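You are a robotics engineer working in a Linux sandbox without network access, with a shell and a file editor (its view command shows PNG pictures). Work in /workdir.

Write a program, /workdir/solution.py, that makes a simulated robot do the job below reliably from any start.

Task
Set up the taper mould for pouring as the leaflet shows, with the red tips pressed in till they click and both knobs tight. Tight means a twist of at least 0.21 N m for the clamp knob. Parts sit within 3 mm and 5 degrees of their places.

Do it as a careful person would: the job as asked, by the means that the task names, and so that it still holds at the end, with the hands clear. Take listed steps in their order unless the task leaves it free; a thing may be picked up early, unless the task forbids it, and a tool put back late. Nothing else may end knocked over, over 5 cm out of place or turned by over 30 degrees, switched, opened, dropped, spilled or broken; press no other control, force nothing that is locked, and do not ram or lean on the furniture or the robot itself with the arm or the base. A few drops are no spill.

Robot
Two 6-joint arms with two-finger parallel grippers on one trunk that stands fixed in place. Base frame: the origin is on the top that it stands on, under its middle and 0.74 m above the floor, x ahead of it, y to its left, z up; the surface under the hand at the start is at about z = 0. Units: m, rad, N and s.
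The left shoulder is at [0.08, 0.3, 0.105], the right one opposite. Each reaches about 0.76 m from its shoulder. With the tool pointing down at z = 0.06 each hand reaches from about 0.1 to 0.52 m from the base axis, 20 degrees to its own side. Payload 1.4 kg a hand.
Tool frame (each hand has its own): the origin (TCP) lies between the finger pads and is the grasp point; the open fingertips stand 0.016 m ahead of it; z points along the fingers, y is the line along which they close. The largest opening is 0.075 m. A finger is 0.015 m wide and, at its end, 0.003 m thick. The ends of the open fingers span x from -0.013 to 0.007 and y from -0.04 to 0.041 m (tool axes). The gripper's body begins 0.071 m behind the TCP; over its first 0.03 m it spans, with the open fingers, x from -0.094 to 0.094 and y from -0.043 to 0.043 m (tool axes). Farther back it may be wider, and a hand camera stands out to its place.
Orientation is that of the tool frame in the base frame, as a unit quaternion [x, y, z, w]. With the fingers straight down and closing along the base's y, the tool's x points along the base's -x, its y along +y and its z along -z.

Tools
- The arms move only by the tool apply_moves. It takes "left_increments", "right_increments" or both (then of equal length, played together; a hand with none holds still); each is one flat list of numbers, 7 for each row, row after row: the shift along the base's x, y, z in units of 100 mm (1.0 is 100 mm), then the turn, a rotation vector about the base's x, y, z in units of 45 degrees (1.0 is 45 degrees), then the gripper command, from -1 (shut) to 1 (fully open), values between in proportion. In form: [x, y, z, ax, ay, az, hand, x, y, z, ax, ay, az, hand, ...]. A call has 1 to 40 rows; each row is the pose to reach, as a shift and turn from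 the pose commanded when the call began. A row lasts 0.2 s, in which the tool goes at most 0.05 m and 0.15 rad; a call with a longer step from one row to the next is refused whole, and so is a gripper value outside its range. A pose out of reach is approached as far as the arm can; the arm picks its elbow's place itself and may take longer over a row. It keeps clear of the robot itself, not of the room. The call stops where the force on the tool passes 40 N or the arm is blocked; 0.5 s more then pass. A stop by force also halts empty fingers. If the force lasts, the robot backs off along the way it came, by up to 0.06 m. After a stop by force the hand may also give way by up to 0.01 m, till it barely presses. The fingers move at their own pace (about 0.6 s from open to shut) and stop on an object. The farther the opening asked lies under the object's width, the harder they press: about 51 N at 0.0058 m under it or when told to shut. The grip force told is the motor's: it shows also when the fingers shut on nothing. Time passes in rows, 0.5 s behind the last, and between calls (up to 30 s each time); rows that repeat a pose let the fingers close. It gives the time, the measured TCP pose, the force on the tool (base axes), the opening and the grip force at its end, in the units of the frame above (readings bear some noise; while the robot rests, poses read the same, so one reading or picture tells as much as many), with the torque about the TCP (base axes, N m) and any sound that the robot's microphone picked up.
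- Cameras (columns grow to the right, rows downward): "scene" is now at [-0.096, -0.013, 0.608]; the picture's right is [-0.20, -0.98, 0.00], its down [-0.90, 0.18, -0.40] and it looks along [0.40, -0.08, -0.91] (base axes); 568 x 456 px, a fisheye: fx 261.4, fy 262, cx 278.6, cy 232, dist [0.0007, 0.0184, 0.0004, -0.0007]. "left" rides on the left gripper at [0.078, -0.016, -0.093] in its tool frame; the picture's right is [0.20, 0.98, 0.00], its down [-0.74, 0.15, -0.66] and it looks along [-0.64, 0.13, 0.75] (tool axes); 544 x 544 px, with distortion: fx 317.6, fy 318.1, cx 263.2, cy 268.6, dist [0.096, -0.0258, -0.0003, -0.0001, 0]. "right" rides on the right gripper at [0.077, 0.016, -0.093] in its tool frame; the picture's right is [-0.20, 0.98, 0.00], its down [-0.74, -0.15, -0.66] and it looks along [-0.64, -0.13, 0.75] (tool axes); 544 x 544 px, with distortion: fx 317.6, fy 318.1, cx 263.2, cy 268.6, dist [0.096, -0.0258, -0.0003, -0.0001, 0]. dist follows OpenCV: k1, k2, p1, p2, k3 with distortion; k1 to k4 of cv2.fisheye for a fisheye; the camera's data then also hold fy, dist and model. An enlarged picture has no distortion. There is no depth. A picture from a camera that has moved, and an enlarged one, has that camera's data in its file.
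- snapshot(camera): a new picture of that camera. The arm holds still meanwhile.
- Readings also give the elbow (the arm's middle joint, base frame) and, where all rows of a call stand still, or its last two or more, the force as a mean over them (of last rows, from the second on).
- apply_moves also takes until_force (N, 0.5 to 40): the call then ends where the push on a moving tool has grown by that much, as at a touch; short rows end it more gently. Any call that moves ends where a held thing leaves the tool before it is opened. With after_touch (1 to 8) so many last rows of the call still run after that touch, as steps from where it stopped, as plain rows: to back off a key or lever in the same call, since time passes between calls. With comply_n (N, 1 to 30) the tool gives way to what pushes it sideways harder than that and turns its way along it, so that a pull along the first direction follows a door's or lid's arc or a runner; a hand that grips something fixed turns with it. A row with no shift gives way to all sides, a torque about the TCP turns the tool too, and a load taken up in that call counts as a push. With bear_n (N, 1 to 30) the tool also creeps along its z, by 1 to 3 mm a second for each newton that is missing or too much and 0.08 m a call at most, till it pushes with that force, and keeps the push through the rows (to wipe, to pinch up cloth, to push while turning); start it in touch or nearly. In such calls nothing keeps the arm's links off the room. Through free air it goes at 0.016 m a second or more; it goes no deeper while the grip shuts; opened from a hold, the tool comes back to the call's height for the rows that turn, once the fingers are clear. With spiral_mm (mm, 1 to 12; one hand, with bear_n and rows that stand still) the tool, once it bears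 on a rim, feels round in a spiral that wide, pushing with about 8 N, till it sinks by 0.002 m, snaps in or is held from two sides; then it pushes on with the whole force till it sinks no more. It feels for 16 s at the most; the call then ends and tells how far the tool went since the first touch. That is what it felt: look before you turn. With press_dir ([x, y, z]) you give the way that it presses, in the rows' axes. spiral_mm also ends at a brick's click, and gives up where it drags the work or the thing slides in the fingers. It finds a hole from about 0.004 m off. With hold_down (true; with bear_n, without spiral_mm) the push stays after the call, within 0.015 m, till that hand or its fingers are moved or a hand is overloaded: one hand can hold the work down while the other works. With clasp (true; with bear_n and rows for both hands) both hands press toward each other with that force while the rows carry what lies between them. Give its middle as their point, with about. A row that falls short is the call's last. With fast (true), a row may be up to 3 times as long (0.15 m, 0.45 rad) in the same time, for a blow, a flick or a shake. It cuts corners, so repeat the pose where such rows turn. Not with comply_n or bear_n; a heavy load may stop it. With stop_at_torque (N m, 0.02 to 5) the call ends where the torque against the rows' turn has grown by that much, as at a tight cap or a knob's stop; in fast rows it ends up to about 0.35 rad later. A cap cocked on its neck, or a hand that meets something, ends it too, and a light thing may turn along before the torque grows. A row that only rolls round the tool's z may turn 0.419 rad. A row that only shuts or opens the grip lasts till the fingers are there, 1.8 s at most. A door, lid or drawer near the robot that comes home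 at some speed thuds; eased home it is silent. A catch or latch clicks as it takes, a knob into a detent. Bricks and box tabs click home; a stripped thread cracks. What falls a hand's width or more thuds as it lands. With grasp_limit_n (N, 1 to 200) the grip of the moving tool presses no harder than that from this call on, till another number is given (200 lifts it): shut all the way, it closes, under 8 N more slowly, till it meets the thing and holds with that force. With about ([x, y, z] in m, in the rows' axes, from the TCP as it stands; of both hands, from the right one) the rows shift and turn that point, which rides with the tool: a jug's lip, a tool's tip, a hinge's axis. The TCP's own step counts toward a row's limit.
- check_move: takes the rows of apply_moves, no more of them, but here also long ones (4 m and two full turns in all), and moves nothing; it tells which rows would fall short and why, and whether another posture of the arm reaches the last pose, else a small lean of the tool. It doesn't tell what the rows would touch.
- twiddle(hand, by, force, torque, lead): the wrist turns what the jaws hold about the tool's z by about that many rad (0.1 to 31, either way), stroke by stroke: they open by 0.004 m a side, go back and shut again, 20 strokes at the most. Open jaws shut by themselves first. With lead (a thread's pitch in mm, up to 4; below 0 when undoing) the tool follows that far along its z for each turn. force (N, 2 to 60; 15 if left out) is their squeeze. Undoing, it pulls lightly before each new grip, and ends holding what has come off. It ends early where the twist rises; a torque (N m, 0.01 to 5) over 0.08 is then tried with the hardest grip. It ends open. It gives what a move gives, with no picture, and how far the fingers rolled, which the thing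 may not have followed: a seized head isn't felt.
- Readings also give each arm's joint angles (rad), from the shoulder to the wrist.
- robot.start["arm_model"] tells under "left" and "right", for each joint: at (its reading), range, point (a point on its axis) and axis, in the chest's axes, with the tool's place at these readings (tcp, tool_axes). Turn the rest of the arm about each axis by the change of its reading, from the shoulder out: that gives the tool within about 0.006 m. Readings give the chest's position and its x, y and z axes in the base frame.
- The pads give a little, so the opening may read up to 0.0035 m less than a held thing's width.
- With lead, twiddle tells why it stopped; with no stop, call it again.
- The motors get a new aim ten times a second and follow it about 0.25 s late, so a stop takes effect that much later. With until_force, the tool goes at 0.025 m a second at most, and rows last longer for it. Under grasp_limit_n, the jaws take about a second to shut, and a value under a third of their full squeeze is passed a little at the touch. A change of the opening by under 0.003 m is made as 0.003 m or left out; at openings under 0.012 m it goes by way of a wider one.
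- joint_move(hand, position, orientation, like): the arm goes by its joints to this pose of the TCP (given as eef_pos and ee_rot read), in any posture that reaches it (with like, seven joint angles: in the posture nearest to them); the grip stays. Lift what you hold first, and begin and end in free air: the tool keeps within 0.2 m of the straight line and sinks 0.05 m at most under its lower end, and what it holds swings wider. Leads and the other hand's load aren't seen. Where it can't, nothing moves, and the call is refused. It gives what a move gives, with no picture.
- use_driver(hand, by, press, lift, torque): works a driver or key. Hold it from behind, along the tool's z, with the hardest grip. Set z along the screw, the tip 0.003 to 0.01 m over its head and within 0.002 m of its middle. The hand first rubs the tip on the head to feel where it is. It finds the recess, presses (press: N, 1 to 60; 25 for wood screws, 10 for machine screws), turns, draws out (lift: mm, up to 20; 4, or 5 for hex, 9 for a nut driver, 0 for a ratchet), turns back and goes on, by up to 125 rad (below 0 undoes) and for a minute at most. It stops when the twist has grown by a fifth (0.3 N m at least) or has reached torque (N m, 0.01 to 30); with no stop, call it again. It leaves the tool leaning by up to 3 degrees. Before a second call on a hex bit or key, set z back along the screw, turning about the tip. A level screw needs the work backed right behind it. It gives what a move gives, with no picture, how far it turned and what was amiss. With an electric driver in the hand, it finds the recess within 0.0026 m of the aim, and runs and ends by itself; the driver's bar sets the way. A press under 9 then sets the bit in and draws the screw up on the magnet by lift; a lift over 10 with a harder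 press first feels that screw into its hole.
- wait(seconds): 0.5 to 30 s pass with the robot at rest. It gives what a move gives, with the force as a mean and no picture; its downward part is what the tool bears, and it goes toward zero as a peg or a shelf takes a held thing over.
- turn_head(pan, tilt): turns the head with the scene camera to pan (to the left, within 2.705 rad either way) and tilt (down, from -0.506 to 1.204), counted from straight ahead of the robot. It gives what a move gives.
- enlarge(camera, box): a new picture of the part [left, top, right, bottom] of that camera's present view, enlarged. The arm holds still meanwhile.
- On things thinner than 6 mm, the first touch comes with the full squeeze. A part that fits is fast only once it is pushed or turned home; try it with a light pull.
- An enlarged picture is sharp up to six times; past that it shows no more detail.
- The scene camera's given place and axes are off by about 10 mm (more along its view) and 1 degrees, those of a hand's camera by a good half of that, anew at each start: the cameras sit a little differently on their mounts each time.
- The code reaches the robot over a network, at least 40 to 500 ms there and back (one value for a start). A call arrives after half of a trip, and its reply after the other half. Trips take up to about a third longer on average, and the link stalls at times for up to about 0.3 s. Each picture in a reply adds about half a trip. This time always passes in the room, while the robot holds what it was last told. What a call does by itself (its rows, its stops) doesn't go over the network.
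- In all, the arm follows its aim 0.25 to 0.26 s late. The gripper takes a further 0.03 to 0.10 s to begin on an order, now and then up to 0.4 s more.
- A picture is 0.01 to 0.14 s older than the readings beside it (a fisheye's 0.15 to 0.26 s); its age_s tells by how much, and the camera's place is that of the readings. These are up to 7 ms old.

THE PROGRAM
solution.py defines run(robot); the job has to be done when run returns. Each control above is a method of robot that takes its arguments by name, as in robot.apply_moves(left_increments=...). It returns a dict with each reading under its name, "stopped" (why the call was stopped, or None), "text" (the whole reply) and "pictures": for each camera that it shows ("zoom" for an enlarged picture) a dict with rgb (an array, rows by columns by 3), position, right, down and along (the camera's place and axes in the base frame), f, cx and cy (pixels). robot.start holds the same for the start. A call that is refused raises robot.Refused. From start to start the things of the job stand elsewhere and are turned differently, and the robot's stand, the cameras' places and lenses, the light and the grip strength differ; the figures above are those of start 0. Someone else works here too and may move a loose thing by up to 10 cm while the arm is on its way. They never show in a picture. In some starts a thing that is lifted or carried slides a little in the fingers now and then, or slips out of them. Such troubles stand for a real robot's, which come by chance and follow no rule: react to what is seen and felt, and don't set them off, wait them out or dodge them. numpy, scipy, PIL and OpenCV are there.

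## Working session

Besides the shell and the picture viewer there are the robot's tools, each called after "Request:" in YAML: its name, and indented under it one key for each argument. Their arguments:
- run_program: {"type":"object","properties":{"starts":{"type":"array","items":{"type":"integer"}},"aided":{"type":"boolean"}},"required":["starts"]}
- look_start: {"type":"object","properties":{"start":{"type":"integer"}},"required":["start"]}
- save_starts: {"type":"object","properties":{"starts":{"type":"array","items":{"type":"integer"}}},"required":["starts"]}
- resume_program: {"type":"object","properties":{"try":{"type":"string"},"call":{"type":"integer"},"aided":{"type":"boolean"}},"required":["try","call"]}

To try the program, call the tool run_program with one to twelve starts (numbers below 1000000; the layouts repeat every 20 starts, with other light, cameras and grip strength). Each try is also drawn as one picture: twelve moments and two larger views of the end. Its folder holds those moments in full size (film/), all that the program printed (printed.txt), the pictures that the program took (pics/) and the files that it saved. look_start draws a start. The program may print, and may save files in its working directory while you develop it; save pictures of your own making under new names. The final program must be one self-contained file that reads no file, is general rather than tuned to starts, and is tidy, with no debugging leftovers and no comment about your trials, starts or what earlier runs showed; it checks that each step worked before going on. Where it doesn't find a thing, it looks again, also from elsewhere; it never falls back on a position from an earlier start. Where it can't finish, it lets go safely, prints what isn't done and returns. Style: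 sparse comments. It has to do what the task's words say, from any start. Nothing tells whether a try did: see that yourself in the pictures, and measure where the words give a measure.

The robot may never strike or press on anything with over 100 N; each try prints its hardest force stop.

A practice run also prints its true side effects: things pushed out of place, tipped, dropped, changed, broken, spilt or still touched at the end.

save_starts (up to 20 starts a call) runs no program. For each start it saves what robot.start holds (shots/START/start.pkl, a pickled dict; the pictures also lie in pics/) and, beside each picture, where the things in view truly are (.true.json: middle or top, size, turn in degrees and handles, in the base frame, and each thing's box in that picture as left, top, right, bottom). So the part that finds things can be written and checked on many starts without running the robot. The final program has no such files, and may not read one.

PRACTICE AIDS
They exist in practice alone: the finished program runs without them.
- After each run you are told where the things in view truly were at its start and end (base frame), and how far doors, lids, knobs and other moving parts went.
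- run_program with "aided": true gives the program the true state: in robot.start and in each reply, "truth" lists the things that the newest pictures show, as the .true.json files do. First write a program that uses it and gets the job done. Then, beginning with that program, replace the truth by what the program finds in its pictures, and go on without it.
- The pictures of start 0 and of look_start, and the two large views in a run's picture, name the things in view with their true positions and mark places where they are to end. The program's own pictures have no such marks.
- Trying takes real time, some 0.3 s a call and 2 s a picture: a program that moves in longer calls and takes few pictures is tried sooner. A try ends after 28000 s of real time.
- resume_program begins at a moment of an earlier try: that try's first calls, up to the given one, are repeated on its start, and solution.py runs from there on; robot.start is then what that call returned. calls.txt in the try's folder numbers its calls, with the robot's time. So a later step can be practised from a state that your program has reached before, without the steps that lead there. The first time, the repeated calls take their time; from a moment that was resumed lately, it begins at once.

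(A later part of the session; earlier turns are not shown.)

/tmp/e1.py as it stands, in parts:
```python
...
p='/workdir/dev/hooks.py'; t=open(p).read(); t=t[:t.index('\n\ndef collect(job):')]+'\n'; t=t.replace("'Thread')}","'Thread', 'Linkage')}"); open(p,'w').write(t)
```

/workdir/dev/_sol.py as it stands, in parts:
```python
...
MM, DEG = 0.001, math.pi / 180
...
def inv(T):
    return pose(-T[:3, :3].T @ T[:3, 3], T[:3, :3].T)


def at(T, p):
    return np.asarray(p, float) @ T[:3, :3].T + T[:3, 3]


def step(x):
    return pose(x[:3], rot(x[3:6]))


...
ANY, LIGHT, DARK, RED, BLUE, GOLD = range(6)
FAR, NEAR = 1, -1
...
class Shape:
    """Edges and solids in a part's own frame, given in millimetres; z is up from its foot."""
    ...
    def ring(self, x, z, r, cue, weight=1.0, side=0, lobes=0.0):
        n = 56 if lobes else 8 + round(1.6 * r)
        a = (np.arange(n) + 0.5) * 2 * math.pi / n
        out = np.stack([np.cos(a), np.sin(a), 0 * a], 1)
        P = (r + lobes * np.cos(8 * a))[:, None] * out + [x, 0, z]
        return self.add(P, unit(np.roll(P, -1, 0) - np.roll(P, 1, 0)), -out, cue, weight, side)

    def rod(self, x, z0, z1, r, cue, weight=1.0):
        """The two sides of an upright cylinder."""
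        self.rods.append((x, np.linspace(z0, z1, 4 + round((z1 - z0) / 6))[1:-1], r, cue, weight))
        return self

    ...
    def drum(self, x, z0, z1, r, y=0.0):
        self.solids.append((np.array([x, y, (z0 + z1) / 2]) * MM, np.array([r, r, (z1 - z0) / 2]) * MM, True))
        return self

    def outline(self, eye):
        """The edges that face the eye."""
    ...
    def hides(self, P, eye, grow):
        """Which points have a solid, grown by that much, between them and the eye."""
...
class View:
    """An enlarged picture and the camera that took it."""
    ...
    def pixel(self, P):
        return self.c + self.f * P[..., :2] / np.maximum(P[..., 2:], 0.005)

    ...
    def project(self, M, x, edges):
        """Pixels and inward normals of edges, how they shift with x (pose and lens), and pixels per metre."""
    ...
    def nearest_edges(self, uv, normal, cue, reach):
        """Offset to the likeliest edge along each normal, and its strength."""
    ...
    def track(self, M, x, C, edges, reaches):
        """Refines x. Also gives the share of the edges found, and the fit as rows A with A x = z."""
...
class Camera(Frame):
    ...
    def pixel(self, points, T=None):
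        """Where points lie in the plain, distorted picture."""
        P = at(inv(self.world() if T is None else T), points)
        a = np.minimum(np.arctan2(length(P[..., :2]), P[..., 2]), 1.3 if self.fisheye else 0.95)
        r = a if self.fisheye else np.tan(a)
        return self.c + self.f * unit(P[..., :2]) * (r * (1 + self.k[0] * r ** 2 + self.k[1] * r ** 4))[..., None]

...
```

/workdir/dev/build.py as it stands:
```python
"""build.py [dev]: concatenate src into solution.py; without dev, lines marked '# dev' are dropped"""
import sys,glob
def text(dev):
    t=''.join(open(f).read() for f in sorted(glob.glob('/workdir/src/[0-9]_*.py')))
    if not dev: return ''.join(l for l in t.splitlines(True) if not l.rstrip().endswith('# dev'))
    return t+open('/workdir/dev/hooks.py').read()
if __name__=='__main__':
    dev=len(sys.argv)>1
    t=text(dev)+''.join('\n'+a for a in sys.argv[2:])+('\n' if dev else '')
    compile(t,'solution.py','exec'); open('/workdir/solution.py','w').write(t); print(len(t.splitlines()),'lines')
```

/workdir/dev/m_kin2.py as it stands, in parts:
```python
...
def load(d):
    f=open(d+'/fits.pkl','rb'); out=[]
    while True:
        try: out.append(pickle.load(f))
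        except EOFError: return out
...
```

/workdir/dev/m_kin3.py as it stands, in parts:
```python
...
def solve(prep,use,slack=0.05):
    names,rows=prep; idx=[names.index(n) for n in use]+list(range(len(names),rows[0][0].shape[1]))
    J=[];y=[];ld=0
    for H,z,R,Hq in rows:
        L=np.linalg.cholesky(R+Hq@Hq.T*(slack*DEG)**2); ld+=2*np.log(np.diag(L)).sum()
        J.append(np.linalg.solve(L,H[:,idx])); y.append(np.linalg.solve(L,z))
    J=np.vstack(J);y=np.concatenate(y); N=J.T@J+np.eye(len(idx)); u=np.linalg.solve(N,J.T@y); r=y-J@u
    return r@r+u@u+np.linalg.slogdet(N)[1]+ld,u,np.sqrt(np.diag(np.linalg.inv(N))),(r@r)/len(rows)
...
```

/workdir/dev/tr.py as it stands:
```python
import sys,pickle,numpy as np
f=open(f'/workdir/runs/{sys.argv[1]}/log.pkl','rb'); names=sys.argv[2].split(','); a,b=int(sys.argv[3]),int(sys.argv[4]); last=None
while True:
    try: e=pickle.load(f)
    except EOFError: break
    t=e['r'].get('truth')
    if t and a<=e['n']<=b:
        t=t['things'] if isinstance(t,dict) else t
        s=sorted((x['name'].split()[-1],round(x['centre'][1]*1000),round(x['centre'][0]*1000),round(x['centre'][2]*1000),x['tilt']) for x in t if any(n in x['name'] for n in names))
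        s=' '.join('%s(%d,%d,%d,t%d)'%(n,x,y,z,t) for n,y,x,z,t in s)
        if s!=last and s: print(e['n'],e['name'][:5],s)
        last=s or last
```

View /workdir/pics/m2.png

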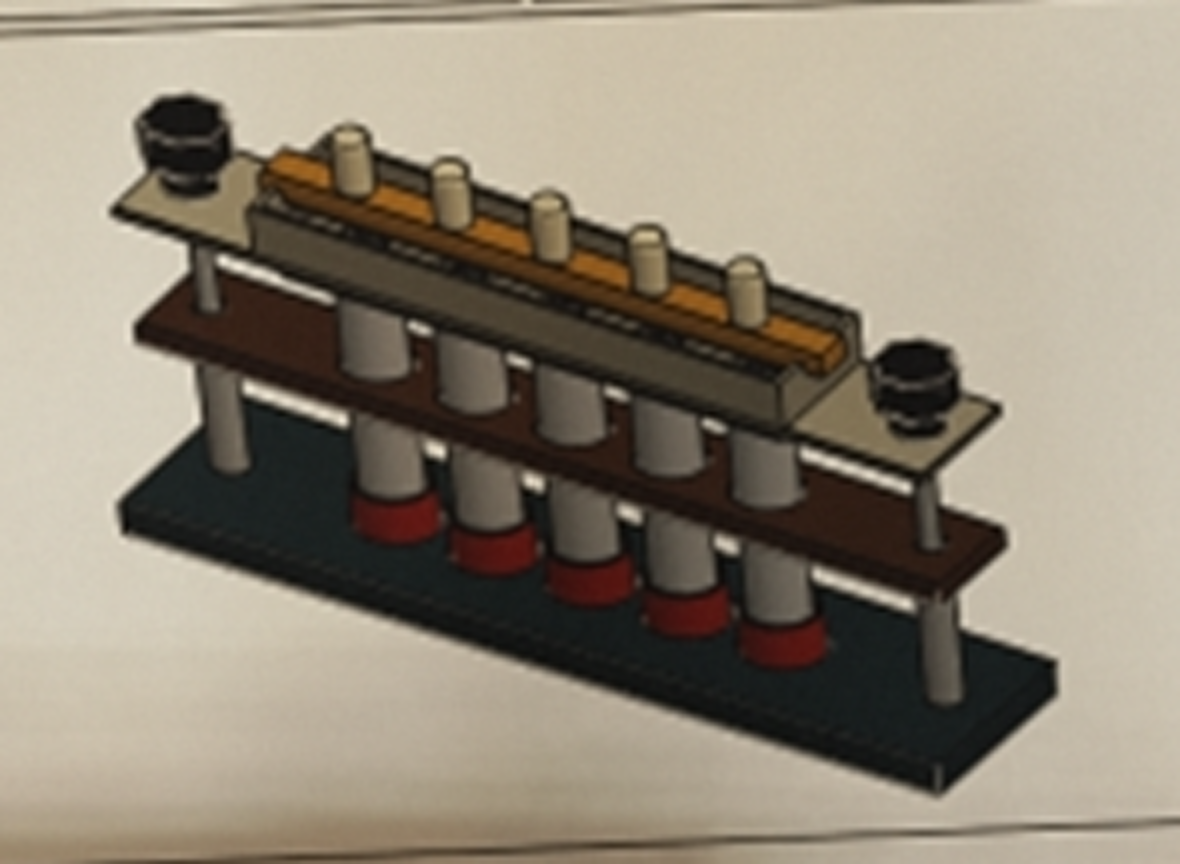

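```bash
cd /workdir && cat > dev/x.py <<'E'
import numpy as np
from scipy.optimize import least_squares
pts=[((-170,-40,12),(122,505)),((170,-40,12),(940,765)),((170,40,12),(1056,662)),((-170,-40,0),(125,533)),((170,-40,0),(940,795)),((170,40,0),(1056,690)),
((-165,-22,76),(136,318)),((165,-22,76),(943,573)),((165,22,76),(1006,527)),((-165,-22,67),(138,340)),((165,-22,67),(943,598)),((165,22,67),(1006,550)),
((-148,0,12),(231,466)),((148,0,12),(946,696)),((-148,0,76),(209,308)),((148,0,76),(932,544))]
tr=[((-165,-26),(111,206)),((165,-26),(926,467)),((165,26),(1001,405))]
def f(p):
    A=p[:8].reshape(2,4); r=[]
    for X,u in pts+[((x,y,p[10]),u) for (x,y),u in tr]:
        v=A@np.r_[X,1]; r+=list(v/(1+v@p[8:10]*1e-4)-u)
    return np.array(r)
s=least_squares(f,np.r_[2.4,1.4,0,600,.8,-1.2,-2.4,600,0,0,120]); print(s.x, s.fun.round(1))
C=np.linalg.inv(s.jac.T@s.jac)*(s.fun**2).mean(); print('h',s.x[10],'+-',C[10,10]**.5)
E
python3 dev/x.py; ls runs/032_start28/pics | grep -c json; ls runs/032_start*/pics/ | grep -i "^71[0-9]" | head
```

```text
[ 2.57614562e+00  1.44260237e+00 -3.97526176e-01  6.25470494e+02
  8.53711467e-01 -1.36521082e+00 -2.71615254e+00  6.44530977e+02
  8.35902957e-02  6.95412202e-01  1.21980998e+02] [-1.4 -2.3  0.  -2.7 -1.   1.8 -0.1 -0.1  2.5 -3.8  1.2  3.1 -0.8  1.6
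 -2.   6.7 -1.1 -2.7  0.5  2.9 -0.2  3.9  0.6 -3.2  0.2  2.8 -0.5  0.7
  0.1 -3.4  0.3 -5.1  1.7 -1.3 -0.4  2.8  0.7 -1.7]
h 121.98099800992613 +- 0.8270925888990425
315
710_zoom.json
710_zoom.png
711_zoom.json
711_zoom.png
710_zoom.json
710_zoom.png
711_zoom.json
711_zoom.png
712_zoom.json
712_zoom.png
```

```bash
cd /workdir && cat dev/m_knob.py | head -50; cat dev/res.py; python3 - <<'E'
import pickle,glob,collections
import numpy as np
for run in ('032_start28','032_start34','032_start39','032_start38'):
    f=open(f'/workdir/runs/{run}/fits.pkl','rb'); out=[]
    while True:
        try: e=pickle.load(f)
        except EOFError: break
        if e['kind']=='knob': out.append('%d/%d:%s%.2f'%(e['k'],e['n'],e['cam'][0],e['share']))
    print(run,' '.join(out))
E
ls runs/032_start28/pics | grep png | sed -n '150,175p' | tr '\n' ' '
```

```text
from m_parts import *
def knob(r=15.6,a=0.9,z0=12,h=25,c=0.5):
    S=Shape().drum(0,0,z0,h,r-a)
    t=np.arange(64)*2*np.pi/64; out=np.stack([np.cos(t),np.sin(t),0*t],1)
    for z,k in ((h,c),(z0,0)):
        rr=r-k+a*np.cos(8*t); P=out*rr[:,None]+[0,0,z]
        S.add(P,unit(np.roll(P,-1,0)-np.roll(P,1,0)),-out,DARK,1)
    return S
vs=[];Ms=[]
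for i,e in enumerate(log):
    if e['tag'] and e['tag'][0]=='knob':
        v,C=cam(i); S=knob(); best=[]
        for yaw in range(0,45,5):
            M=inv(C)@flat(0.22,-0.168,0,yaw*DEG)
            best+=[track(v,m,S,prior=(0.001,0.01))+(yaw,) for m in search(v,M,S,30,1)]
        M,q,yaw=max(best,key=lambda a:a[1]); print(round(q,2),yaw); vs.append(v); Ms.append(M)
d,Ms=bundle(vs,Ms,knob,dict(r=15.6,a=0.9,z0=12,c=0.5),['a','z0','c'],(8,6,5,4,3,3,2),pw=[1e6]*3+[1e5]*3)
cv2.imwrite('/workdir/pics/m.png',np.hstack([draw(vs[k],Ms[k],knob(**d),k=1) for k in (1,3,5,7)]))
# orthophoto
log=rec.load('012'); W=np.zeros((900,1700,3),np.uint8)
for e in log:
    if e['tag'] and e['tag'][0]=='tile':
        v=View(rec.pic(e)); X,Y=np.meshgrid(0.75-np.arange(900)/1000,1.0-np.arange(1700)/1000,indexing='ij')
        uv=v.pixel(at(inv(v.given),np.stack([X,Y,0*X],-1))); ok=v.inside(uv); W[ok]=v.sample(uv)[ok]
for k in range(0,1700,100): cv2.line(W,(k,0),(k,899),(0,255,255),1); cv2.putText(W,f'{1-k/1000:.1f}',(k+2,12),0,.45,(0,0,255))
for k in range(50,900,100): cv2.line(W,(0,k),(1699,k),(0,255,255),1); cv2.putText(W,f'{.75-k/1000:.1f}',(2,k-2),0,.45,(0,0,255))
m=cv2.imread('/workdir/pics/m.png'); m=cv2.resize(m,(1700,425))
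cv2.imwrite('/workdir/pics/m.png',np.vstack([m,W[...,::-1]]))
import sys,pickle,glob,numpy as np,collections
G=collections.defaultdict(list)
for run in sys.argv[2:]:
  for d in glob.glob(f'/workdir/runs/{run}*/res.pkl'):
    f=open(d,'rb')
    while True:
        try: k,cam,kind,e,r,s,scale=pickle.load(f)
        except EOFError: break
        if kind not in sys.argv[1].split(','): continue
        for i in range(len(e)):
            p=e['point'][i]*1000; vert=abs(e['along'][i][2])>.9
            straight=np.abs(e['along'][i]).max()>.9999
            key=(kind,'scene' if cam=='scene' else 'hand',int(e['cue'][i]),int(e['side'][i]),round(float(e['weight'][i]),1),'vert z%d'%(p[2]//20*20) if vert else ('line' + 'xy'[int(abs(e['along'][i][1])>.5)] if straight else 'ring')+' z%.0f'%p[2])
            G[key].append((r[i],s[i]))
for k in sorted(G):
    a=np.array(G[k]); ok=a[:,1]>.06
    if len(a)>25: print(*k,'n',len(a),'found %.2f'%ok.mean(),'inward res',np.percentile(a[ok,0],[25,50,75]).round(2) if ok.any() else '', 'str %.2f'%np.median(a[:,1]))
032_start28 13/25:s0.81 14/26:s0.83 238/492:l0.58 239/494:l0.54 240/496:l0.64 241/499:l0.68 243/502:l0.72 244/503:l0.75 247/517:l0.72 248/518:l0.54 251/525:l0.52 253/546:l0.52 255/564:l0.54 257/582:l0.58 259/601:l0.61 261/622:l0.61 263/640:l0.56 265/658:l0.51 267/677:l0.46 268/718:l0.26 269/718:l0.23 270/719:s0.47 271/722:r0.43 272/722:r0.46 283/742:s0.84 285/756:r0.48 286/758:r0.28 287/760:r0.32 288/763:r0.43 289/763:r0.76 292/766:r0.79 293/767:r0.76 297/779:r0.81 298/780:r0.82 302/783:r0.85 303/784:r0.82 307/796:r0.84 308/797:r0.82 312/800:r0.87 313/801:r0.80 317/813:r0.88 318/814:r0.81 322/817:r0.89 323/818:r0.83 327/826:r0.84 328/827:r0.83 332/843:s0.84 334/846:r0.46 335/848:r0.39 336/850:r0.28 337/853:r0.76 340/856:r0.71 341/857:r0.76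 345/869:r0.68 346/870:r0.68 350/873:r0.77 351/874:r0.71 355/886:r0.66 356/887:r0.77 360/890:r0.70 361/891:r0.81 365/903:r0.57 366/904:r0.69 370/907:r0.68 371/908:r0.73 375/916:r0.65 376/917:r0.65 380/933:s0.84 382/936:r0.44 383/936:r0.46
032_start34 13/25:s0.75 14/26:s0.44 15/27:s0.47 16/28:s0.50 17/29:s0.42 18/40:s1.00 239/454:l0.53 240/456:l0.57 241/458:l0.61 242/461:l0.70 244/464:l0.78 245/465:l0.75 248/476:l0.82 249/477:l0.77 252/484:l0.68 254/505:l0.68 256/523:l0.57 258/541:l0.56 260/560:l0.56 262/581:l0.64 264/599:l0.62 266/617:l0.70 268/636:l0.47 269/656:l0.58 270/659:r0.46 271/661:r0.44 272/663:r0.44 273/666:r0.52 276/669:r0.68 277/670:r0.61 282/682:r0.73 283/683:r0.67 288/686:r0.77 289/687:r0.65 293/699:r0.74 294/700:r0.66 298/703:r0.74 299/704:r0.69 303/716:r0.78 304/717:r0.75 308/720:r0.77 309/721:r0.74 313/733:r0.76 314/734:r0.72 318/750:s0.83 319/753:l0.68 320/755:l0.61 321/758:l0.77 324/761:l0.76 325/762:l0.72 329/774:l0.77 330/775:l0.75 335/778:l0.79 336/779:l0.75 343/789:l0.74 344/790:l0.82 351/800:l0.78 352/801:l0.75
032_start39 14/27:s0.76 15/28:s0.98 191/412:s0.80 192/413:s0.98 312/619:l0.51 313/621:l0.46 314/624:l0.53 316/627:l0.75 317/628:l0.64 319/629:s0.64 321/633:l0.73 322/634:l0.59 324/635:s0.66 326/641:l0.48 328/662:l0.43 329/662:l0.67 331/680:l0.73 333/698:l0.76 335/717:l0.73 337/738:l0.78 339/756:l0.70 341/774:l0.63 343/793:l0.58 344/819:l0.24 345/819:l0.15 346/820:s0.36 347/820:s0.46 348/822:l0.59 349/824:l0.66 350/827:l0.70 353/830:l0.67 354/831:l0.66
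032_start38 11/24:s0.80 12/25:s0.94 288/620:s0.83 289/621:s0.94 329/682:s0.82 330/683:s0.93 369/757:s0.81 370/758:s0.93 408/816:l0.36 409/816:l0.43 412/821:s0.82
431_zoom.png 432_zoom.png 433_zoom.png 436_zoom.png 438_zoom.png 440_zoom.png 442_zoom.png 445_zoom.png 448_zoom.png 449_zoom.png 450_zoom.png 467_zoom.png 468_zoom.png 469_zoom.png 472_zoom.png 475_zoom.png 477_zoom.png 480_zoom.png 483_zoom.png 484_zoom.png 485_zoom.png 504_zoom.png 505_zoom.png 506_zoom.png 509_zoom.png 511_zoom.png 
```

```bash
cd /workdir && cat > dev/views.py <<'E'
import sys,pickle,glob,os,cv2,numpy as np,json
def stream(p):
    f=open(p,'rb')
    while True:
        try: yield pickle.load(f)
        except EOFError: return
def pictures(run):
    """call number -> (file, meta)"""
    files=sorted(glob.glob(f'/workdir/runs/{run}/pics/*_zoom.png'),key=lambda p:int(os.path.basename(p).split('_')[0]))
    calls=[e for e in stream(f'/workdir/runs/{run}/log.pkl') if e['name']=='enlarge']
    return {e['n']:(p,e['r']['pictures']['zoom']) for e,p in zip(calls,files)}
class Cam:
    def __init__(s,lens): s.lens=lens
def views(run,kind,S,cams=('left','right','scene')):
    pics=pictures(run)
    for e in stream(f'/workdir/runs/{run}/fits.pkl'):
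        if e['kind']==kind and e['cam'] in cams and e['n'] in pics:
            p,meta=pics[e['n']]
            v=S.View(dict(meta,rgb=cv2.imread(p)[...,::-1]),Cam(e['lens']))
            yield e,v
E
python3 dev/build.py dev && cp solution.py dev/_sol.py && cd dev && python3 - <<'E'
import _sol as S, views, cv2, numpy as np
ims=[]
for run,ks in (('032_start28',(240,257,261,272,286)),('032_start34',(241,262,272)),('032_start39',(313,337,348))):
    for e,v in views.views(run,'knob',S):
        if e['k'] in ks:
            M=e['M']@S.step(e['x']); c=v.pixel(S.at(M,np.array([0,0,.014]))); sc=v.f/M[2,3]*0.024
            A=np.array([[1,0,-(c[0]-sc)],[0,1,-(c[1]-sc)]])*200/sc
            im=cv2.warpAffine(v.rgb[...,::-1].astype(np.float32),A,(400,400),flags=cv2.INTER_CUBIC)
            ims.append((255*(np.clip(im,0,255)/255)**0.55).astype(np.uint8))
ims+= [ims[0]*0]*(12-len(ims))
cv2.imwrite('../pics/m.png',np.vstack([np.hstack(ims[i:i+4]) for i in (0,4,8)]))
E
```

```text
2038 lines
```

View /workdir/pics/m.png

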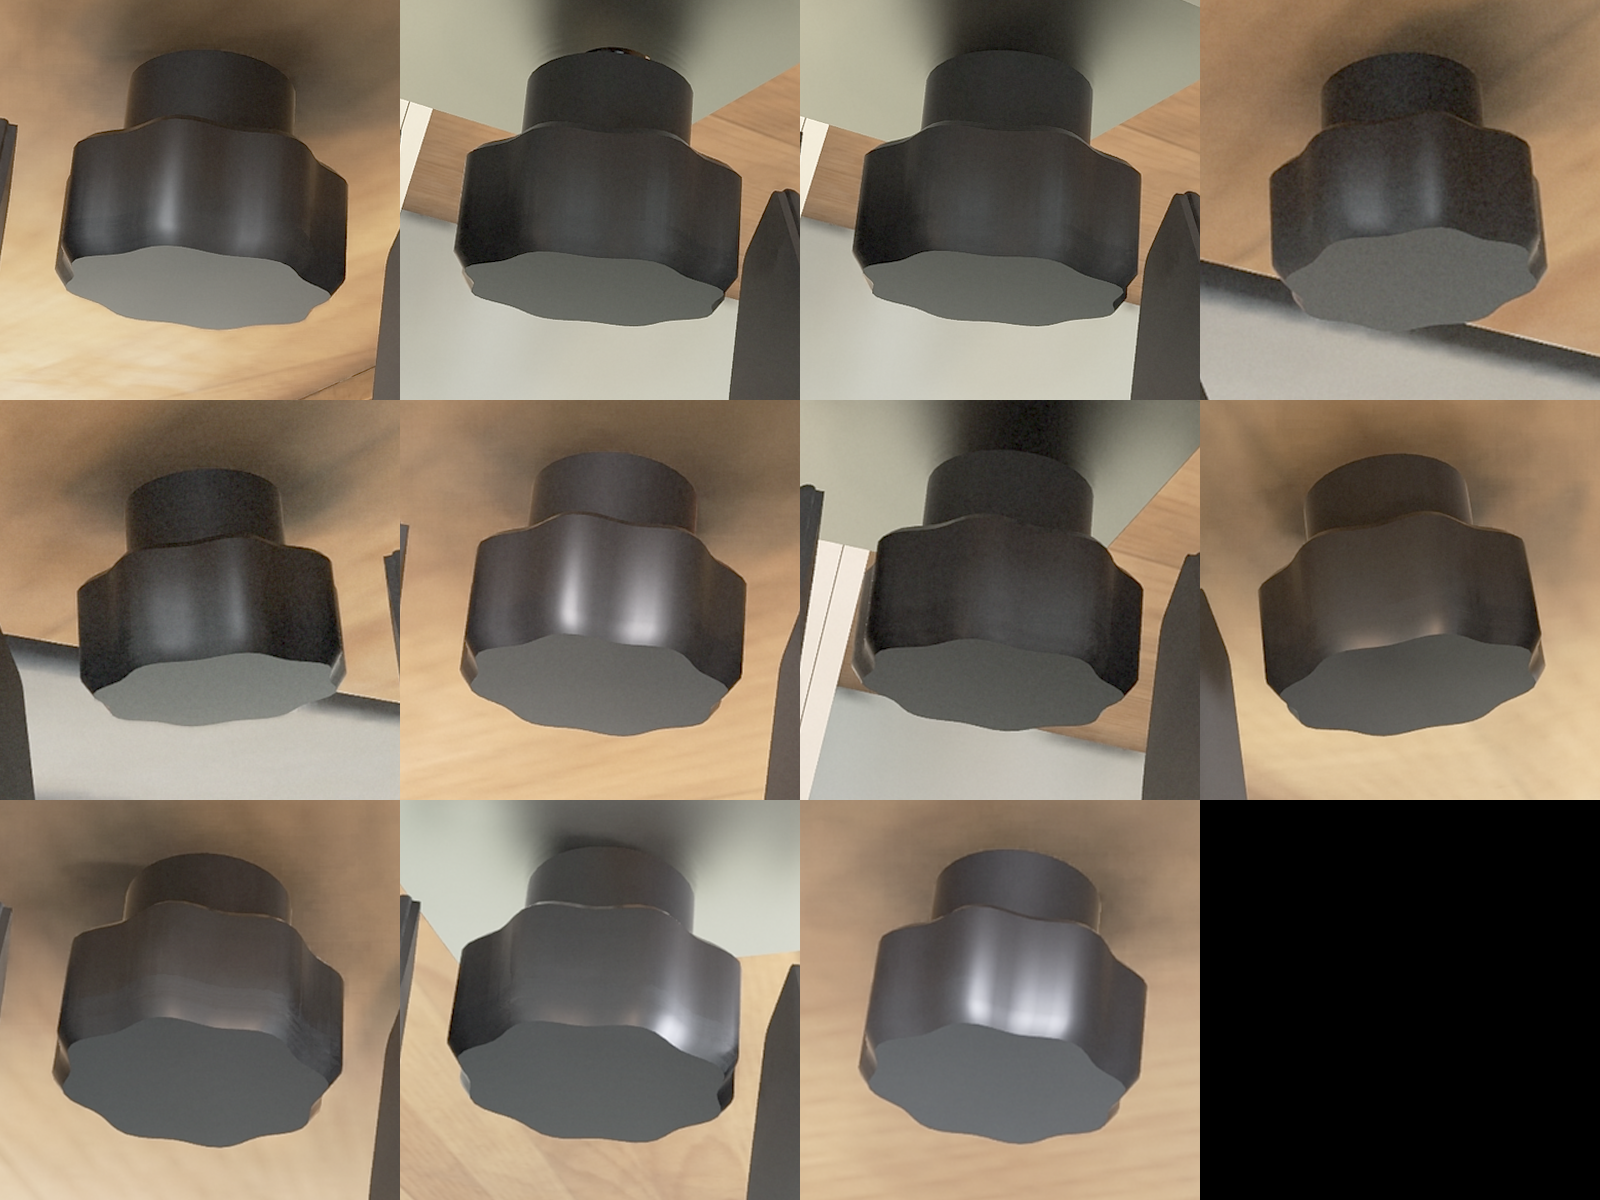

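```bash
cd /workdir && grep -h -o '"name": "clamp knob"[^}]*' shots/*/pics/000_*.true.json | head -2; cd dev && cat > m_knob2.py <<'E'
import _sol as S, views, cv2, numpy as np
from _sol import *
def shape(p):
    s = Shape().drum(0, p['zl'], 24.5, p['rt']-.8).drum(0, 0, p['zl'], p['rb'])
    s.rod(0, p['zl'], 23, p['rr'], DARK, 0.41).rod(0, 0, p['zl'], p['rb'], DARK, 1.01)
    s.ring(0, 25, p['rt'], DARK, 1.02, FAR, p['a']).ring(0, 25, p['rt'], ANY, 0.51, NEAR, p['a'])
    return s.ring(0, p['zl'], p['rl'], DARK, 0.61, NEAR, p['a2']).ring(0, 0, p['rb'], DARK, 0.71, NEAR)
data=[]
for run in ('032_start28','032_start34','032_start39'):
    for e,v in views.views(run,'knob',S,('left','right')):
        if not e['held'] and e['share']>0.42: data.append([e['M']@step(e['x']),v,np.zeros(7),e['k']])
print(len(data))
p=dict(zl=11.5,rt=14.3,rb=9.6,rr=16.2,a=.85,rl=15.6,a2=.85)
C=np.diag(np.r_[1e-3,1e-3,1e-3,.3*DEG,.3*DEG,4*DEG,1e-4])**2
def edges(sh,M,x):
    eye=at(inv(M@step(x)),np.zeros(3)); e=sh.outline(eye); return e,~sh.hides(e['point'],eye,-.6*MM)
for it in range(7):
    sh=shape(p); keys=list(p); H=np.zeros((len(keys),)*2); g=np.zeros(len(keys)); shares=[]; st={}
    for d in data:
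        M,v,x,k=d; e,ok=edges(sh,M,x)
        x,share,A,z=v.track(M,x,C,e[ok],(7,5,3) if it<2 else (3,2,2)); d[2]=x; shares.append(share)
        e,ok=edges(sh,M,x); uv,n,J,sc=v.project(M,x,e[ok]); r,s=v.nearest_edges(uv,n,e[ok]['cue'],8 if it<3 else 5)
        for w_,r_,s_ in zip(e[ok]['weight'],r/sc/MM,s): st.setdefault(round(w_,2),[]).append((r_,s_))
        D=[]
        for key in keys:
            e2,_=edges(shape(dict(p,**{key:p[key]+.01})),M,x)
            D.append(((v.project(M,x,e2[ok])[0]-uv)*n).sum(1)/.01 if len(e2)==len(e) else 0*r)
        D=np.array(D).T; w=np.minimum(s/.2,1)/(1+(r/2.5)**2)
        JJ=np.c_[J,np.ones(len(J))]; N=np.linalg.inv(JJ.T@(JJ*w[:,None])+linalg.block_diag(np.linalg.inv(C),1)*4); B=D.T@(JJ*w[:,None])
        H+=D.T@(D*w[:,None])-B@N@B.T; g+=D.T@(w*r)-B@N@(JJ.T@(w*r)-4*np.r_[np.linalg.solve(C,x[:7]),0])
    dp=np.linalg.solve(H+np.eye(len(keys)),g); p={k:p[k]+d for k,d in zip(keys,dp)}
    print(it,{k:round(float(v),2) for k,v in p.items()},np.percentile(shares,[0,10,50]))
for k,a in sorted(st.items()):
    a=np.array(a); ok=a[:,1]>.06; print(k,len(a),'found %.2f'%ok.mean(),np.percentile(a[ok,0],[10,25,50,75,90]),'str %.2f'%np.median(a[:,1]))
print(np.array([d[2][:3] for d in data]).mean(0)/MM)
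ims=[]
for M,v,x,k in data[::5][:12]:
    e,ok=edges(sh,M,x); c=v.pixel(at(M,np.array([0,0,.014]))); sc=v.f/M[2,3]*0.024
    A=np.array([[1,0,-(c[0]-sc)],[0,1,-(c[1]-sc)]])*180/sc
    im=(255*(np.clip(cv2.warpAffine(v.rgb[...,::-1].astype(np.float32),A,(360,360),flags=cv2.INTER_CUBIC),0,255)/255)**0.6).astype(np.uint8)
    for u in v.project(M,x,e[ok])[0]: cv2.circle(im,tuple(np.rint((A[:,:2]@u+A[:,2])*8).astype(int).tolist()),9,(0,255,0),-1,cv2.LINE_AA,3)
    ims.append(im)
cv2.imwrite('../pics/m.png',np.vstack([np.hstack(ims[i:i+4]) for i in (0,4)]))
E
python3 m_knob2.py
```

```text
"name": "clamp knob", "centre": [0.089, -0.574, 0.013], "size": [0.033, 0.033, 0.025], "yaw": 72.0, "tilt": 0, "foot_top_z": [0.0, 0.025]
"name": "clamp knob", "centre": [0.089, -0.574, 0.013], "size": [0.033, 0.033, 0.025], "yaw": 72.0, "tilt": 0, "foot_top_z": [0.0, 0.025]
50
0 {'zl': 11.73, 'rt': 14.33, 'rb': 9.88, 'rr': 16.16, 'a': 0.72, 'rl': 15.63, 'a2': 0.67} [0.36 0.65 0.81]
1 {'zl': 11.89, 'rt': 14.33, 'rb': 9.94, 'rr': 16.13, 'a': 0.69, 'rl': 15.72, 'a2': 0.63} [0.42 0.7  0.89]
2 {'zl': 11.96, 'rt': 14.33, 'rb': 9.95, 'rr': 16.1, 'a': 0.69, 'rl': 15.76, 'a2': 0.61} [0.32 0.54 0.83]
3 {'zl': 12.0, 'rt': 14.31, 'rb': 9.94, 'rr': 16.09, 'a': 0.69, 'rl': 15.78, 'a2': 0.6} [0.32 0.54 0.83]
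4 {'zl': 12.01, 'rt': 14.3, 'rb': 9.93, 'rr': 16.08, 'a': 0.69, 'rl': 15.78, 'a2': 0.6} [0.34 0.55 0.83]
5 {'zl': 12.02, 'rt': 14.3, 'rb': 9.94, 'rr': 16.07, 'a': 0.69, 'rl': 15.79, 'a2': 0.61} [0.33 0.54 0.84]
6 {'zl': 12.03, 'rt': 14.3, 'rb': 9.94, 'rr': 16.06, 'a': 0.69, 'rl': 15.79, 'a2': 0.61} [0.31 0.54 0.83]
0.41 400 found 0.94 [-0.35 -0.21  0.07  0.36  0.53] str 1.41
0.51 1298 found 0.96 [-0.1  -0.    0.06  0.11  0.2 ] str 0.60
0.61 1284 found 0.83 [-0.24 -0.09  0.04  0.13  0.24] str 0.86
0.71 577 found 0.93 [-0.19 -0.03  0.02  0.08  0.31] str 0.57
1.01 286 found 0.74 [-0.28 -0.04  0.02  0.12  0.26] str 0.50
1.02 1502 found 0.93 [-0.08 -0.01  0.03  0.06  0.1 ] str 1.05
[0.18 0.04 0.14]
```

View /workdir/pics/m.png

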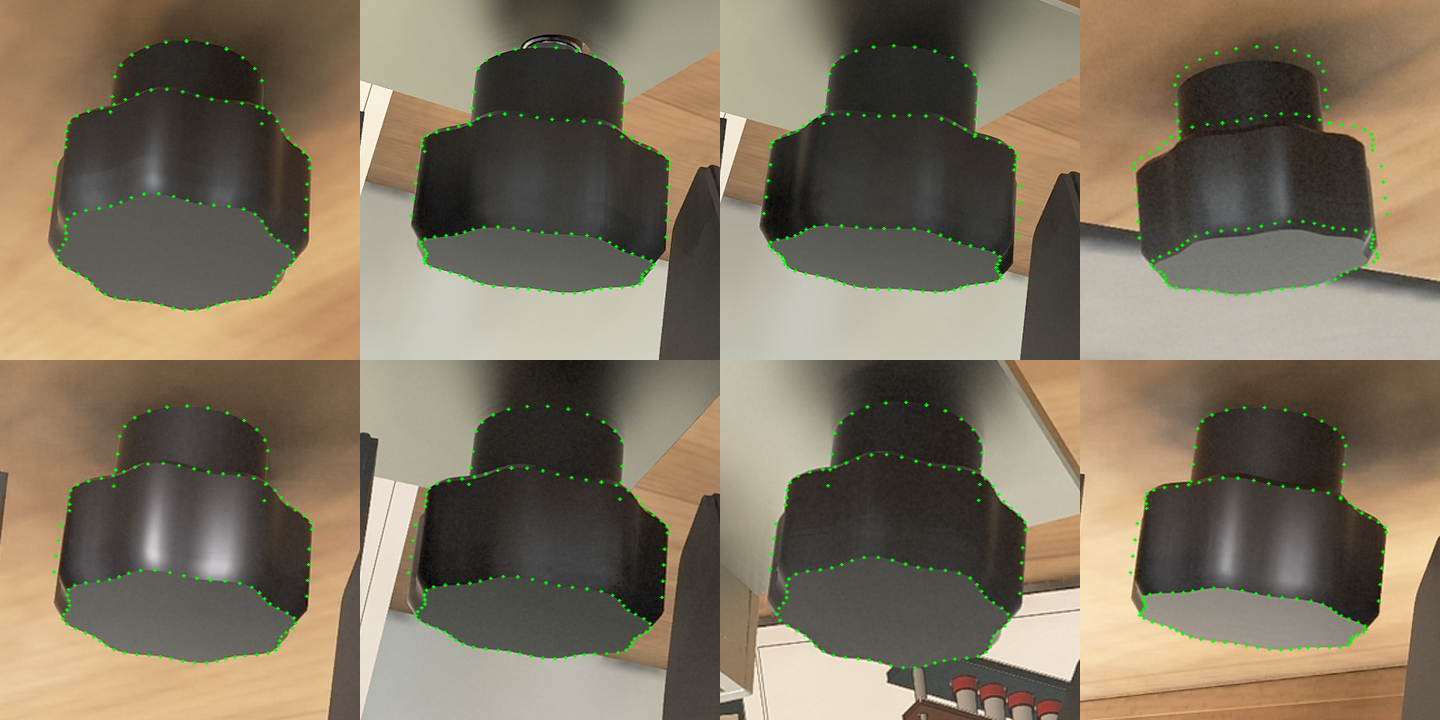

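```bash
cd /workdir && python3 dev/tr.py 032_start38 "mould tube,brace" 330 530 | sed 's/tube([0-9]*,[0-9]*,60,t0)//g' | cut -c1-200 | awk 'NR%3==0' | head -40; grep -v "see#" runs/032_start39/notes.txt | awk '/PLAN tube/{f=1} f' | grep -v travel | cut -c1-190 | head -52
```

```text
339 apply brace(197,136,75,t0) tube(196,216,144,t1)    
345 apply brace(197,136,75,t0) tube(197,216,126,t1)    
348 apply brace(197,136,75,t0) tube(197,216,122,t0)    
351 apply brace(197,136,75,t0) tube(197,216,113,t1)    
354 apply brace(197,136,75,t0) tube(198,216,85,t0)    
359 apply brace(197,136,75,t0) tube(198,216,72,t0)    
373 apply brace(197,136,75,t0) tube(197,216,72,t0)    tube(284,489,102,t0)
380 apply brace(197,136,75,t0) tube(196,175,127,t0) tube(197,216,72,t0)   
383 apply brace(197,136,80,t3) tube(197,176,132,t1) tube(197,216,81,t4)   
386 apply brace(197,136,80,t2) tube(197,176,126,t0) tube(197,216,81,t5)   
389 apply brace(197,136,80,t2) tube(197,176,111,t0) tube(197,216,81,t5)   
392 apply brace(196,136,80,t2) tube(197,177,77,t0) tube(197,217,81,t5)   
395 apply brace(196,136,80,t2) tube(197,177,75,t0) tube(197,217,81,t6)   
408 apply brace(196,136,80,t2) tube(197,176,73,t0) tube(197,216,81,t6)   tube(283,441,105,t0)
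415 apply brace(196,136,80,t2) tube(196,137,133,t1) tube(197,176,73,t0) tube(197,216,81,t6)  
418 apply brace(196,136,80,t2) tube(196,135,132,t2) tube(197,176,73,t1) tube(197,216,81,t5)  
421 apply brace(197,136,80,t2) tube(196,135,132,t1) tube(197,176,73,t0) tube(197,216,81,t5)  
426 apply brace(196,136,77,t1) tube(196,136,130,t1) tube(197,176,73,t0) tube(197,216,81,t6)  
431 apply brace(197,136,77,t1) tube(196,136,130,t1) tube(197,176,73,t0) tube(197,216,81,t6)  
437 apply brace(196,136,77,t1) tube(197,136,110,t1) tube(197,176,73,t0) tube(197,216,81,t6)  
440 apply brace(196,136,77,t1) tube(197,136,72,t0) tube(197,176,73,t0) tube(197,216,81,t6)  
455 apply brace(197,136,77,t1) tube(197,136,72,t0) tube(197,176,73,t0) tube(197,216,81,t6)  tube(282,393,60,t1)
459 apply brace(197,136,77,t1) tube(197,95,136,t1) tube(197,136,72,t0) tube(197,176,73,t0) tube(197,216,81,t6) 
465 apply brace(197,136,77,t1) tube(196,97,129,t0) tube(197,136,72,t0) tube(197,176,73,t0) tube(197,216,81,t5) 
468 apply brace(197,136,77,t1) tube(197,96,129,t0) tube(197,136,72,t0) tube(198,176,73,t0) tube(197,216,81,t4) 
471 apply brace(197,136,77,t1) tube(197,96,126,t0) tube(197,136,72,t0) tube(198,176,73,t0) tube(197,216,81,t4) 
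474 apply brace(197,136,77,t1) tube(197,96,107,t0) tube(197,136,72,t0) tube(198,176,73,t0) tube(197,216,81,t5) 
477 apply brace(197,136,77,t1) tube(197,96,72,t1) tube(197,136,72,t0) tube(198,176,73,t0) tube(197,216,81,t5) 
487 apply brace(197,136,77,t1) tube(197,96,72,t0) tube(197,136,72,t1) tube(197,176,73,t0) tube(197,216,81,t5) 
497 apply brace(197,136,77,t1) tube(196,56,142,t0) tube(197,96,72,t0) tube(197,136,72,t1) tube(197,176,73,t0) tube(197,216,81,t5)
502 apply brace(197,136,77,t1) tube(196,56,128,t1) tube(197,96,72,t0) tube(197,136,72,t1) tube(197,176,73,t0) tube(197,216,81,t5)
507 apply brace(197,136,77,t1) tube(197,56,124,t0) tube(197,96,72,t0) tube(197,136,72,t0) tube(198,176,73,t0) tube(197,216,81,t5)
510 apply brace(197,136,77,t1) tube(197,56,102,t0) tube(197,96,72,t0) tube(197,136,72,t0) tube(198,176,73,t0) tube(197,216,81,t4)
515 apply brace(197,136,77,t1) tube(197,56,72,t0) tube(197,96,72,t0) tube(197,136,72,t0) tube(198,176,73,t0) tube(197,216,81,t5)
522 apply brace(197,136,77,t1) tube(196,56,72,t0) tube(197,96,72,t0) tube(197,136,72,t0) tube(197,176,73,t0) tube(197,216,81,t5)
[272 350s] ==== PLAN tube left cost 2.7 lean 30 0.08
[274 356s]     tube [392.7 679.7  59.3] yaw 90.4 tilt 0.3 sd [1.8 2.  0.2] true [378. 685.  60.] -88.0 0
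[276 359s] again [-2.1   0.58 -4.44]
[278 361s] at grip [ 1.06  0.34 -0.86]
[279 363s] shut 22.3 57.8
[281 365s] in hand [ 2.46 -0.28  2.05] [-0.47  0.55  0.26] gap 22.3 true [0.378, 0.686, 0.108] [0.058, 0.158] 0
[286 370s] hover [-8.2  1.  64.3] [ 1.4  6.  -0.2] F [1.6, -0.8, 1.0] Mz -0.02 gap 22.3  true [0.319, 0.345, 0.137] [0.087, 0.187] 0
[287 373s]   land [-0.5 -2.1 55.1] [-0.2 -0.  -0. ] F [1.0, 0.3, 1.2] Mz 0.01 gap 22.3  true [0.321, 0.346, 0.129] [0.078, 0.18] 6
[289 377s]   land [ 1.4  0.8 55.1] [-0.1 -0.2  0.2] F [0.2, 0.4, 1.2] Mz -0.03 gap 22.3  true [0.32, 0.349, 0.129] [0.078, 0.18] 7
[291 381s]   land [-1.2 -1.1 54.5] [-0.2 -0.1 -0.2] F [0.9, -0.5, 2.9] Mz 0.03 gap 22.3  true [0.32, 0.346, 0.128] [0.077, 0.18] 6
[292 382s]   lower 0 [-0.8 -0.8 54.1] [-0.8 -0.8 -0.3] F [-0.2, -1.2, 5.9] Mz 0.03 gap 22.3  true [0.319, 0.346, 0.128] [0.076, 0.18] 7
[293 384s]   lower 5 [-1.4 -0.5 53.6] [-0.4 -0.5 -0.4] F [-2.6, -1.3, 8.1] Mz 0.05 gap 22.3  true [0.32, 0.346, 0.128] [0.077, 0.18] 7
[294 385s]   lower 8 [-2.1 -0.3 51.4] [-0.1  0.  -0.4] F [-2.6, -1.9, 11.8] Mz 0.02 gap 22.3  true [0.32, 0.346, 0.128] [0.077, 0.18] 7
[295 387s]   lower 9 [-2.3 -0.3 51.1] [-0.2 -0.1 -0.4] F [-2.0, -2.5, 15.2] Mz 0.03 gap 22.3  true [0.319, 0.346, 0.128] [0.077, 0.18] 7
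[296 388s]   lower 12 [-2.7 -0.  50.4] [-0.1  0.  -0.4] F [-2.4, -0.9, 17.9] Mz -0.02 gap 22.3  true [0.319, 0.346, 0.128] [0.076, 0.18] 7
[297 390s]   lower 14 [-3.2  0.6 50. ] [-0.1  0.  -0.4] F [-2.9, -1.6, 18.5] Mz -0.01 gap 22.3  true [0.319, 0.346, 0.128] [0.076, 0.18] 8
[298 391s]   lower 17 [-4.7  2.5 47.7] [ 0.2  0.4 -0.5] F [-2.5, -2.5, 21.5] Mz 0.03 gap 22.3  true [0.319, 0.346, 0.128] [0.076, 0.18] 8
[299 392s]   lower 18 [-4.8  2.7 47.5] [ 0.2  0.4 -0.5] F [-3.0, -3.5, 24.2] Mz 0.01 gap 22.3  true [0.319, 0.346, 0.128] [0.076, 0.18] 8
[300 394s]   lower 21 [-5.3  3.2 47.2] [ 0.3  0.5 -0.5] F [-3.7, -2.9, 25.8] Mz 0.0 gap 22.3  true [0.319, 0.346, 0.128] [0.076, 0.18] 8
[302 403s] felt [-5.3  0.7 52.6] [-0.   0.5  0.1] F [0.4, 1.3, 3.0] Mz -0.03 gap 22.3  true [0.317, 0.344, 0.127] [0.075, 0.178] 6
[303 404s]   lower 0 [-4.7  0.5 52.4] [-0.8 -0.2 -0. ] F [-1.3, -2.6, 6.4] Mz 0.09 gap 22.3  true [0.316, 0.344, 0.127] [0.075, 0.178] 7
[304 406s]   lower 5 [-5.   1.3 51.1] [-0.4  0.4 -0.2] F [-4.2, -1.0, 10.2] Mz 0.05 gap 22.3  true [0.316, 0.345, 0.126] [0.075, 0.178] 6
[305 407s]   lower 7 [-5.2  1.1 50.5] [-0.4  0.6 -0.2] F [-3.6, -2.1, 14.1] Mz 0.04 gap 22.3  true [0.316, 0.345, 0.126] [0.075, 0.178] 6
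[306 409s]   lower 10 [-5.7  1.4 49.3] [-0.1  0.8 -0.2] F [-3.2, -1.6, 14.3] Mz 0.0 gap 22.3  true [0.316, 0.345, 0.126] [0.075, 0.178] 6
[307 410s]   lower 12 [-5.9  1.3 49. ] [-0.2  0.9 -0.3] F [-3.1, -1.3, 17.9] Mz -0.01 gap 22.3  true [0.316, 0.345, 0.126] [0.075, 0.178] 6
[308 411s]   lower 14 [-6.2  1.5 48.9] [-0.   0.9 -0.3] F [-3.5, -2.7, 19.8] Mz 0.03 gap 22.3  true [0.316, 0.345, 0.126] [0.075, 0.178] 6
[309 413s]   lower 17 [-8.   3.7 46.4] [ 0.3  1.4 -0.3] F [-2.7, -1.8, 23.1] Mz 0.05 gap 22.3  true [0.316, 0.345, 0.126] [0.075, 0.178] 6
[310 414s]   lower 18 [-8.4  3.9 46.1] [ 0.3  1.3 -0.3] F [-2.5, -2.5, 24.5] Mz 0.01 gap 22.3  true [0.316, 0.345, 0.126] [0.075, 0.178] 6
[311 416s]   lower 21 [-8.6  4.7 45.8] [ 0.4  1.3 -0.2] F [-3.2, -3.2, 29.6] Mz 0.03 gap 22.3  true [0.316, 0.345, 0.126] [0.075, 0.178] 7
[315 417s] down [-4.8  0.3 53.4] [-0.7 -0.3 -0.3] F [-0.3, 1.8, 1.0] Mz -0.02 gap 22.3  true [0.316, 0.344, 0.126] [0.075, 0.178] 7
[319 421s] hover [-3.8  1.  65.1] [ 0.5  0.5 -0.2] F [1.1, -0.3, 0.0] Mz 0.07 gap 22.3  true [0.317, 0.345, 0.137] [0.086, 0.188] 5
[320 424s]   land [-3.4  0.8 53.7] [ 0.2  0.6 -0. ] F [0.8, -2.3, 2.9] Mz 0.07 gap 22.3  true [0.318, 0.345, 0.127] [0.076, 0.178] 5
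[321 425s]   lower 0 [-3.7  0.8 53.3] [-0.5  0.  -0.1] F [-0.7, -1.6, 5.9] Mz 0.05 gap 22.3  true [0.317, 0.345, 0.127] [0.075, 0.178] 6
[322 426s]   lower 5 [-4.   1.  52.2] [-0.3  0.2 -0.1] F [-3.1, -1.7, 11.8] Mz 0.04 gap 22.3  true [0.317, 0.345, 0.127] [0.075, 0.178] 6
[323 428s]   lower 7 [-4.   1.5 51.8] [-0.2  0.3 -0.1] F [-2.4, -1.6, 14.1] Mz 0.04 gap 22.3  true [0.317, 0.345, 0.127] [0.075, 0.178] 6
[324 429s]   lower 10 [-4.8  1.6 50.2] [ 0.1  0.6 -0.1] F [-3.4, -1.6, 15.7] Mz 0.05 gap 22.3  true [0.317, 0.345, 0.127] [0.075, 0.178] 6
[325 430s]   lower 12 [-5.1  1.7 49.9] [-0.1  0.5 -0.1] F [-2.3, -0.5, 16.7] Mz 0.01 gap 22.3  true [0.316, 0.345, 0.126] [0.075, 0.178] 6
[326 432s]   lower 14 [-5.6  1.9 49.4] [-0.   0.7 -0.2] F [-3.0, -2.1, 19.9] Mz 0.05 gap 22.3  true [0.316, 0.345, 0.126] [0.075, 0.178] 6
[327 433s]   lower 17 [-7.4  3.9 47.1] [ 0.3  1.  -0.2] F [-2.7, -1.5, 22.3] Mz -0.01 gap 22.3  true [0.316, 0.345, 0.126] [0.075, 0.178] 6
[328 435s]   lower 18 [-7.6  4.  46.8] [ 0.3  1.1 -0.3] F [-3.3, -1.9, 24.7] Mz 0.02 gap 22.3  true [0.316, 0.345, 0.126] [0.075, 0.178] 6
[329 437s]   lower 20 [-8.   4.9 46.4] [ 0.5  1.2 -0.2] F [-3.7, -3.4, 28.6] Mz 0.02 gap 22.3  true [0.316, 0.345, 0.126] [0.075, 0.178] 6
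[331 446s] felt [-3.5  0.7 53.2] [0. 0. 0.] F [0.7, 0.6, 5.5] Mz 0.0 gap 22.3  true [0.317, 0.345, 0.127] [0.075, 0.178] 6
[332 447s]   lower 0 [-3.2  0.7 53. ] [-0.1 -0.2  0.1] F [-1.1, -2.8, 7.1] Mz 0.07 gap 22.3  true [0.317, 0.345, 0.127] [0.075, 0.178] 6
[333 448s]   lower 5 [-3.8  1.2 52.7] [-0.1  0.2  0.1] F [-2.9, -3.2, 11.3] Mz 0.07 gap 22.3  true [0.317, 0.345, 0.127] [0.075, 0.178] 6
[334 450s]   lower 8 [-4.3  1.3 51.4] [ 0.1  0.5 -0. ] F [-2.9, -2.8, 13.1] Mz 0.03 gap 22.3  true [0.317, 0.345, 0.127] [0.075, 0.178] 6
[335 451s]   lower 10 [-4.5  1.5 50.7] [-0.1  0.5  0. ] F [-1.3, -2.8, 14.1] Mz 0.0 gap 22.3  true [0.317, 0.345, 0.127] [0.075, 0.178] 6
[336 453s]   lower 12 [-4.9  1.7 49.5] [-0.   0.6 -0. ] F [-1.9, -1.0, 18.7] Mz 0.01 gap 22.3  true [0.317, 0.345, 0.126] [0.075, 0.178] 6
[337 454s]   lower 14 [-5.7  2.2 48.6] [ 0.1  0.8 -0.2] F [-3.6, -2.4, 20.9] Mz -0.01 gap 22.3  true [0.317, 0.345, 0.126] [0.075, 0.178] 6
[338 456s]   lower 17 [-7.1  3.8 47. ] [ 0.3  1.  -0.1] F [-3.2, -1.7, 24.2] Mz 0.03 gap 22.3  true [0.316, 0.345, 0.126] [0.075, 0.178] 6
[339 457s]   lower 19 [-7.4  4.2 46.7] [ 0.4  1.1 -0.2] F [-3.4, -2.1, 26.6] Mz 0.01 gap 22.3  true [0.316, 0.345, 0.126] [0.075, 0.178] 6
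[340 459s]   lower 21 [-8.   5.  46.4] [ 0.6  1.2 -0.3] F [-3.7, -1.9, 29.4] Mz 0.02 gap 22.3  true [0.316, 0.345, 0.126] [0.075, 0.178] 6
[344 460s] down [-2.9  0.  53.8] [-1.1 -0.8  0.1] F [-1.7, -0.4, 0.9] Mz -0.03 gap 22.3  true [0.316, 0.345, 0.126] [0.075, 0.178] 6
```

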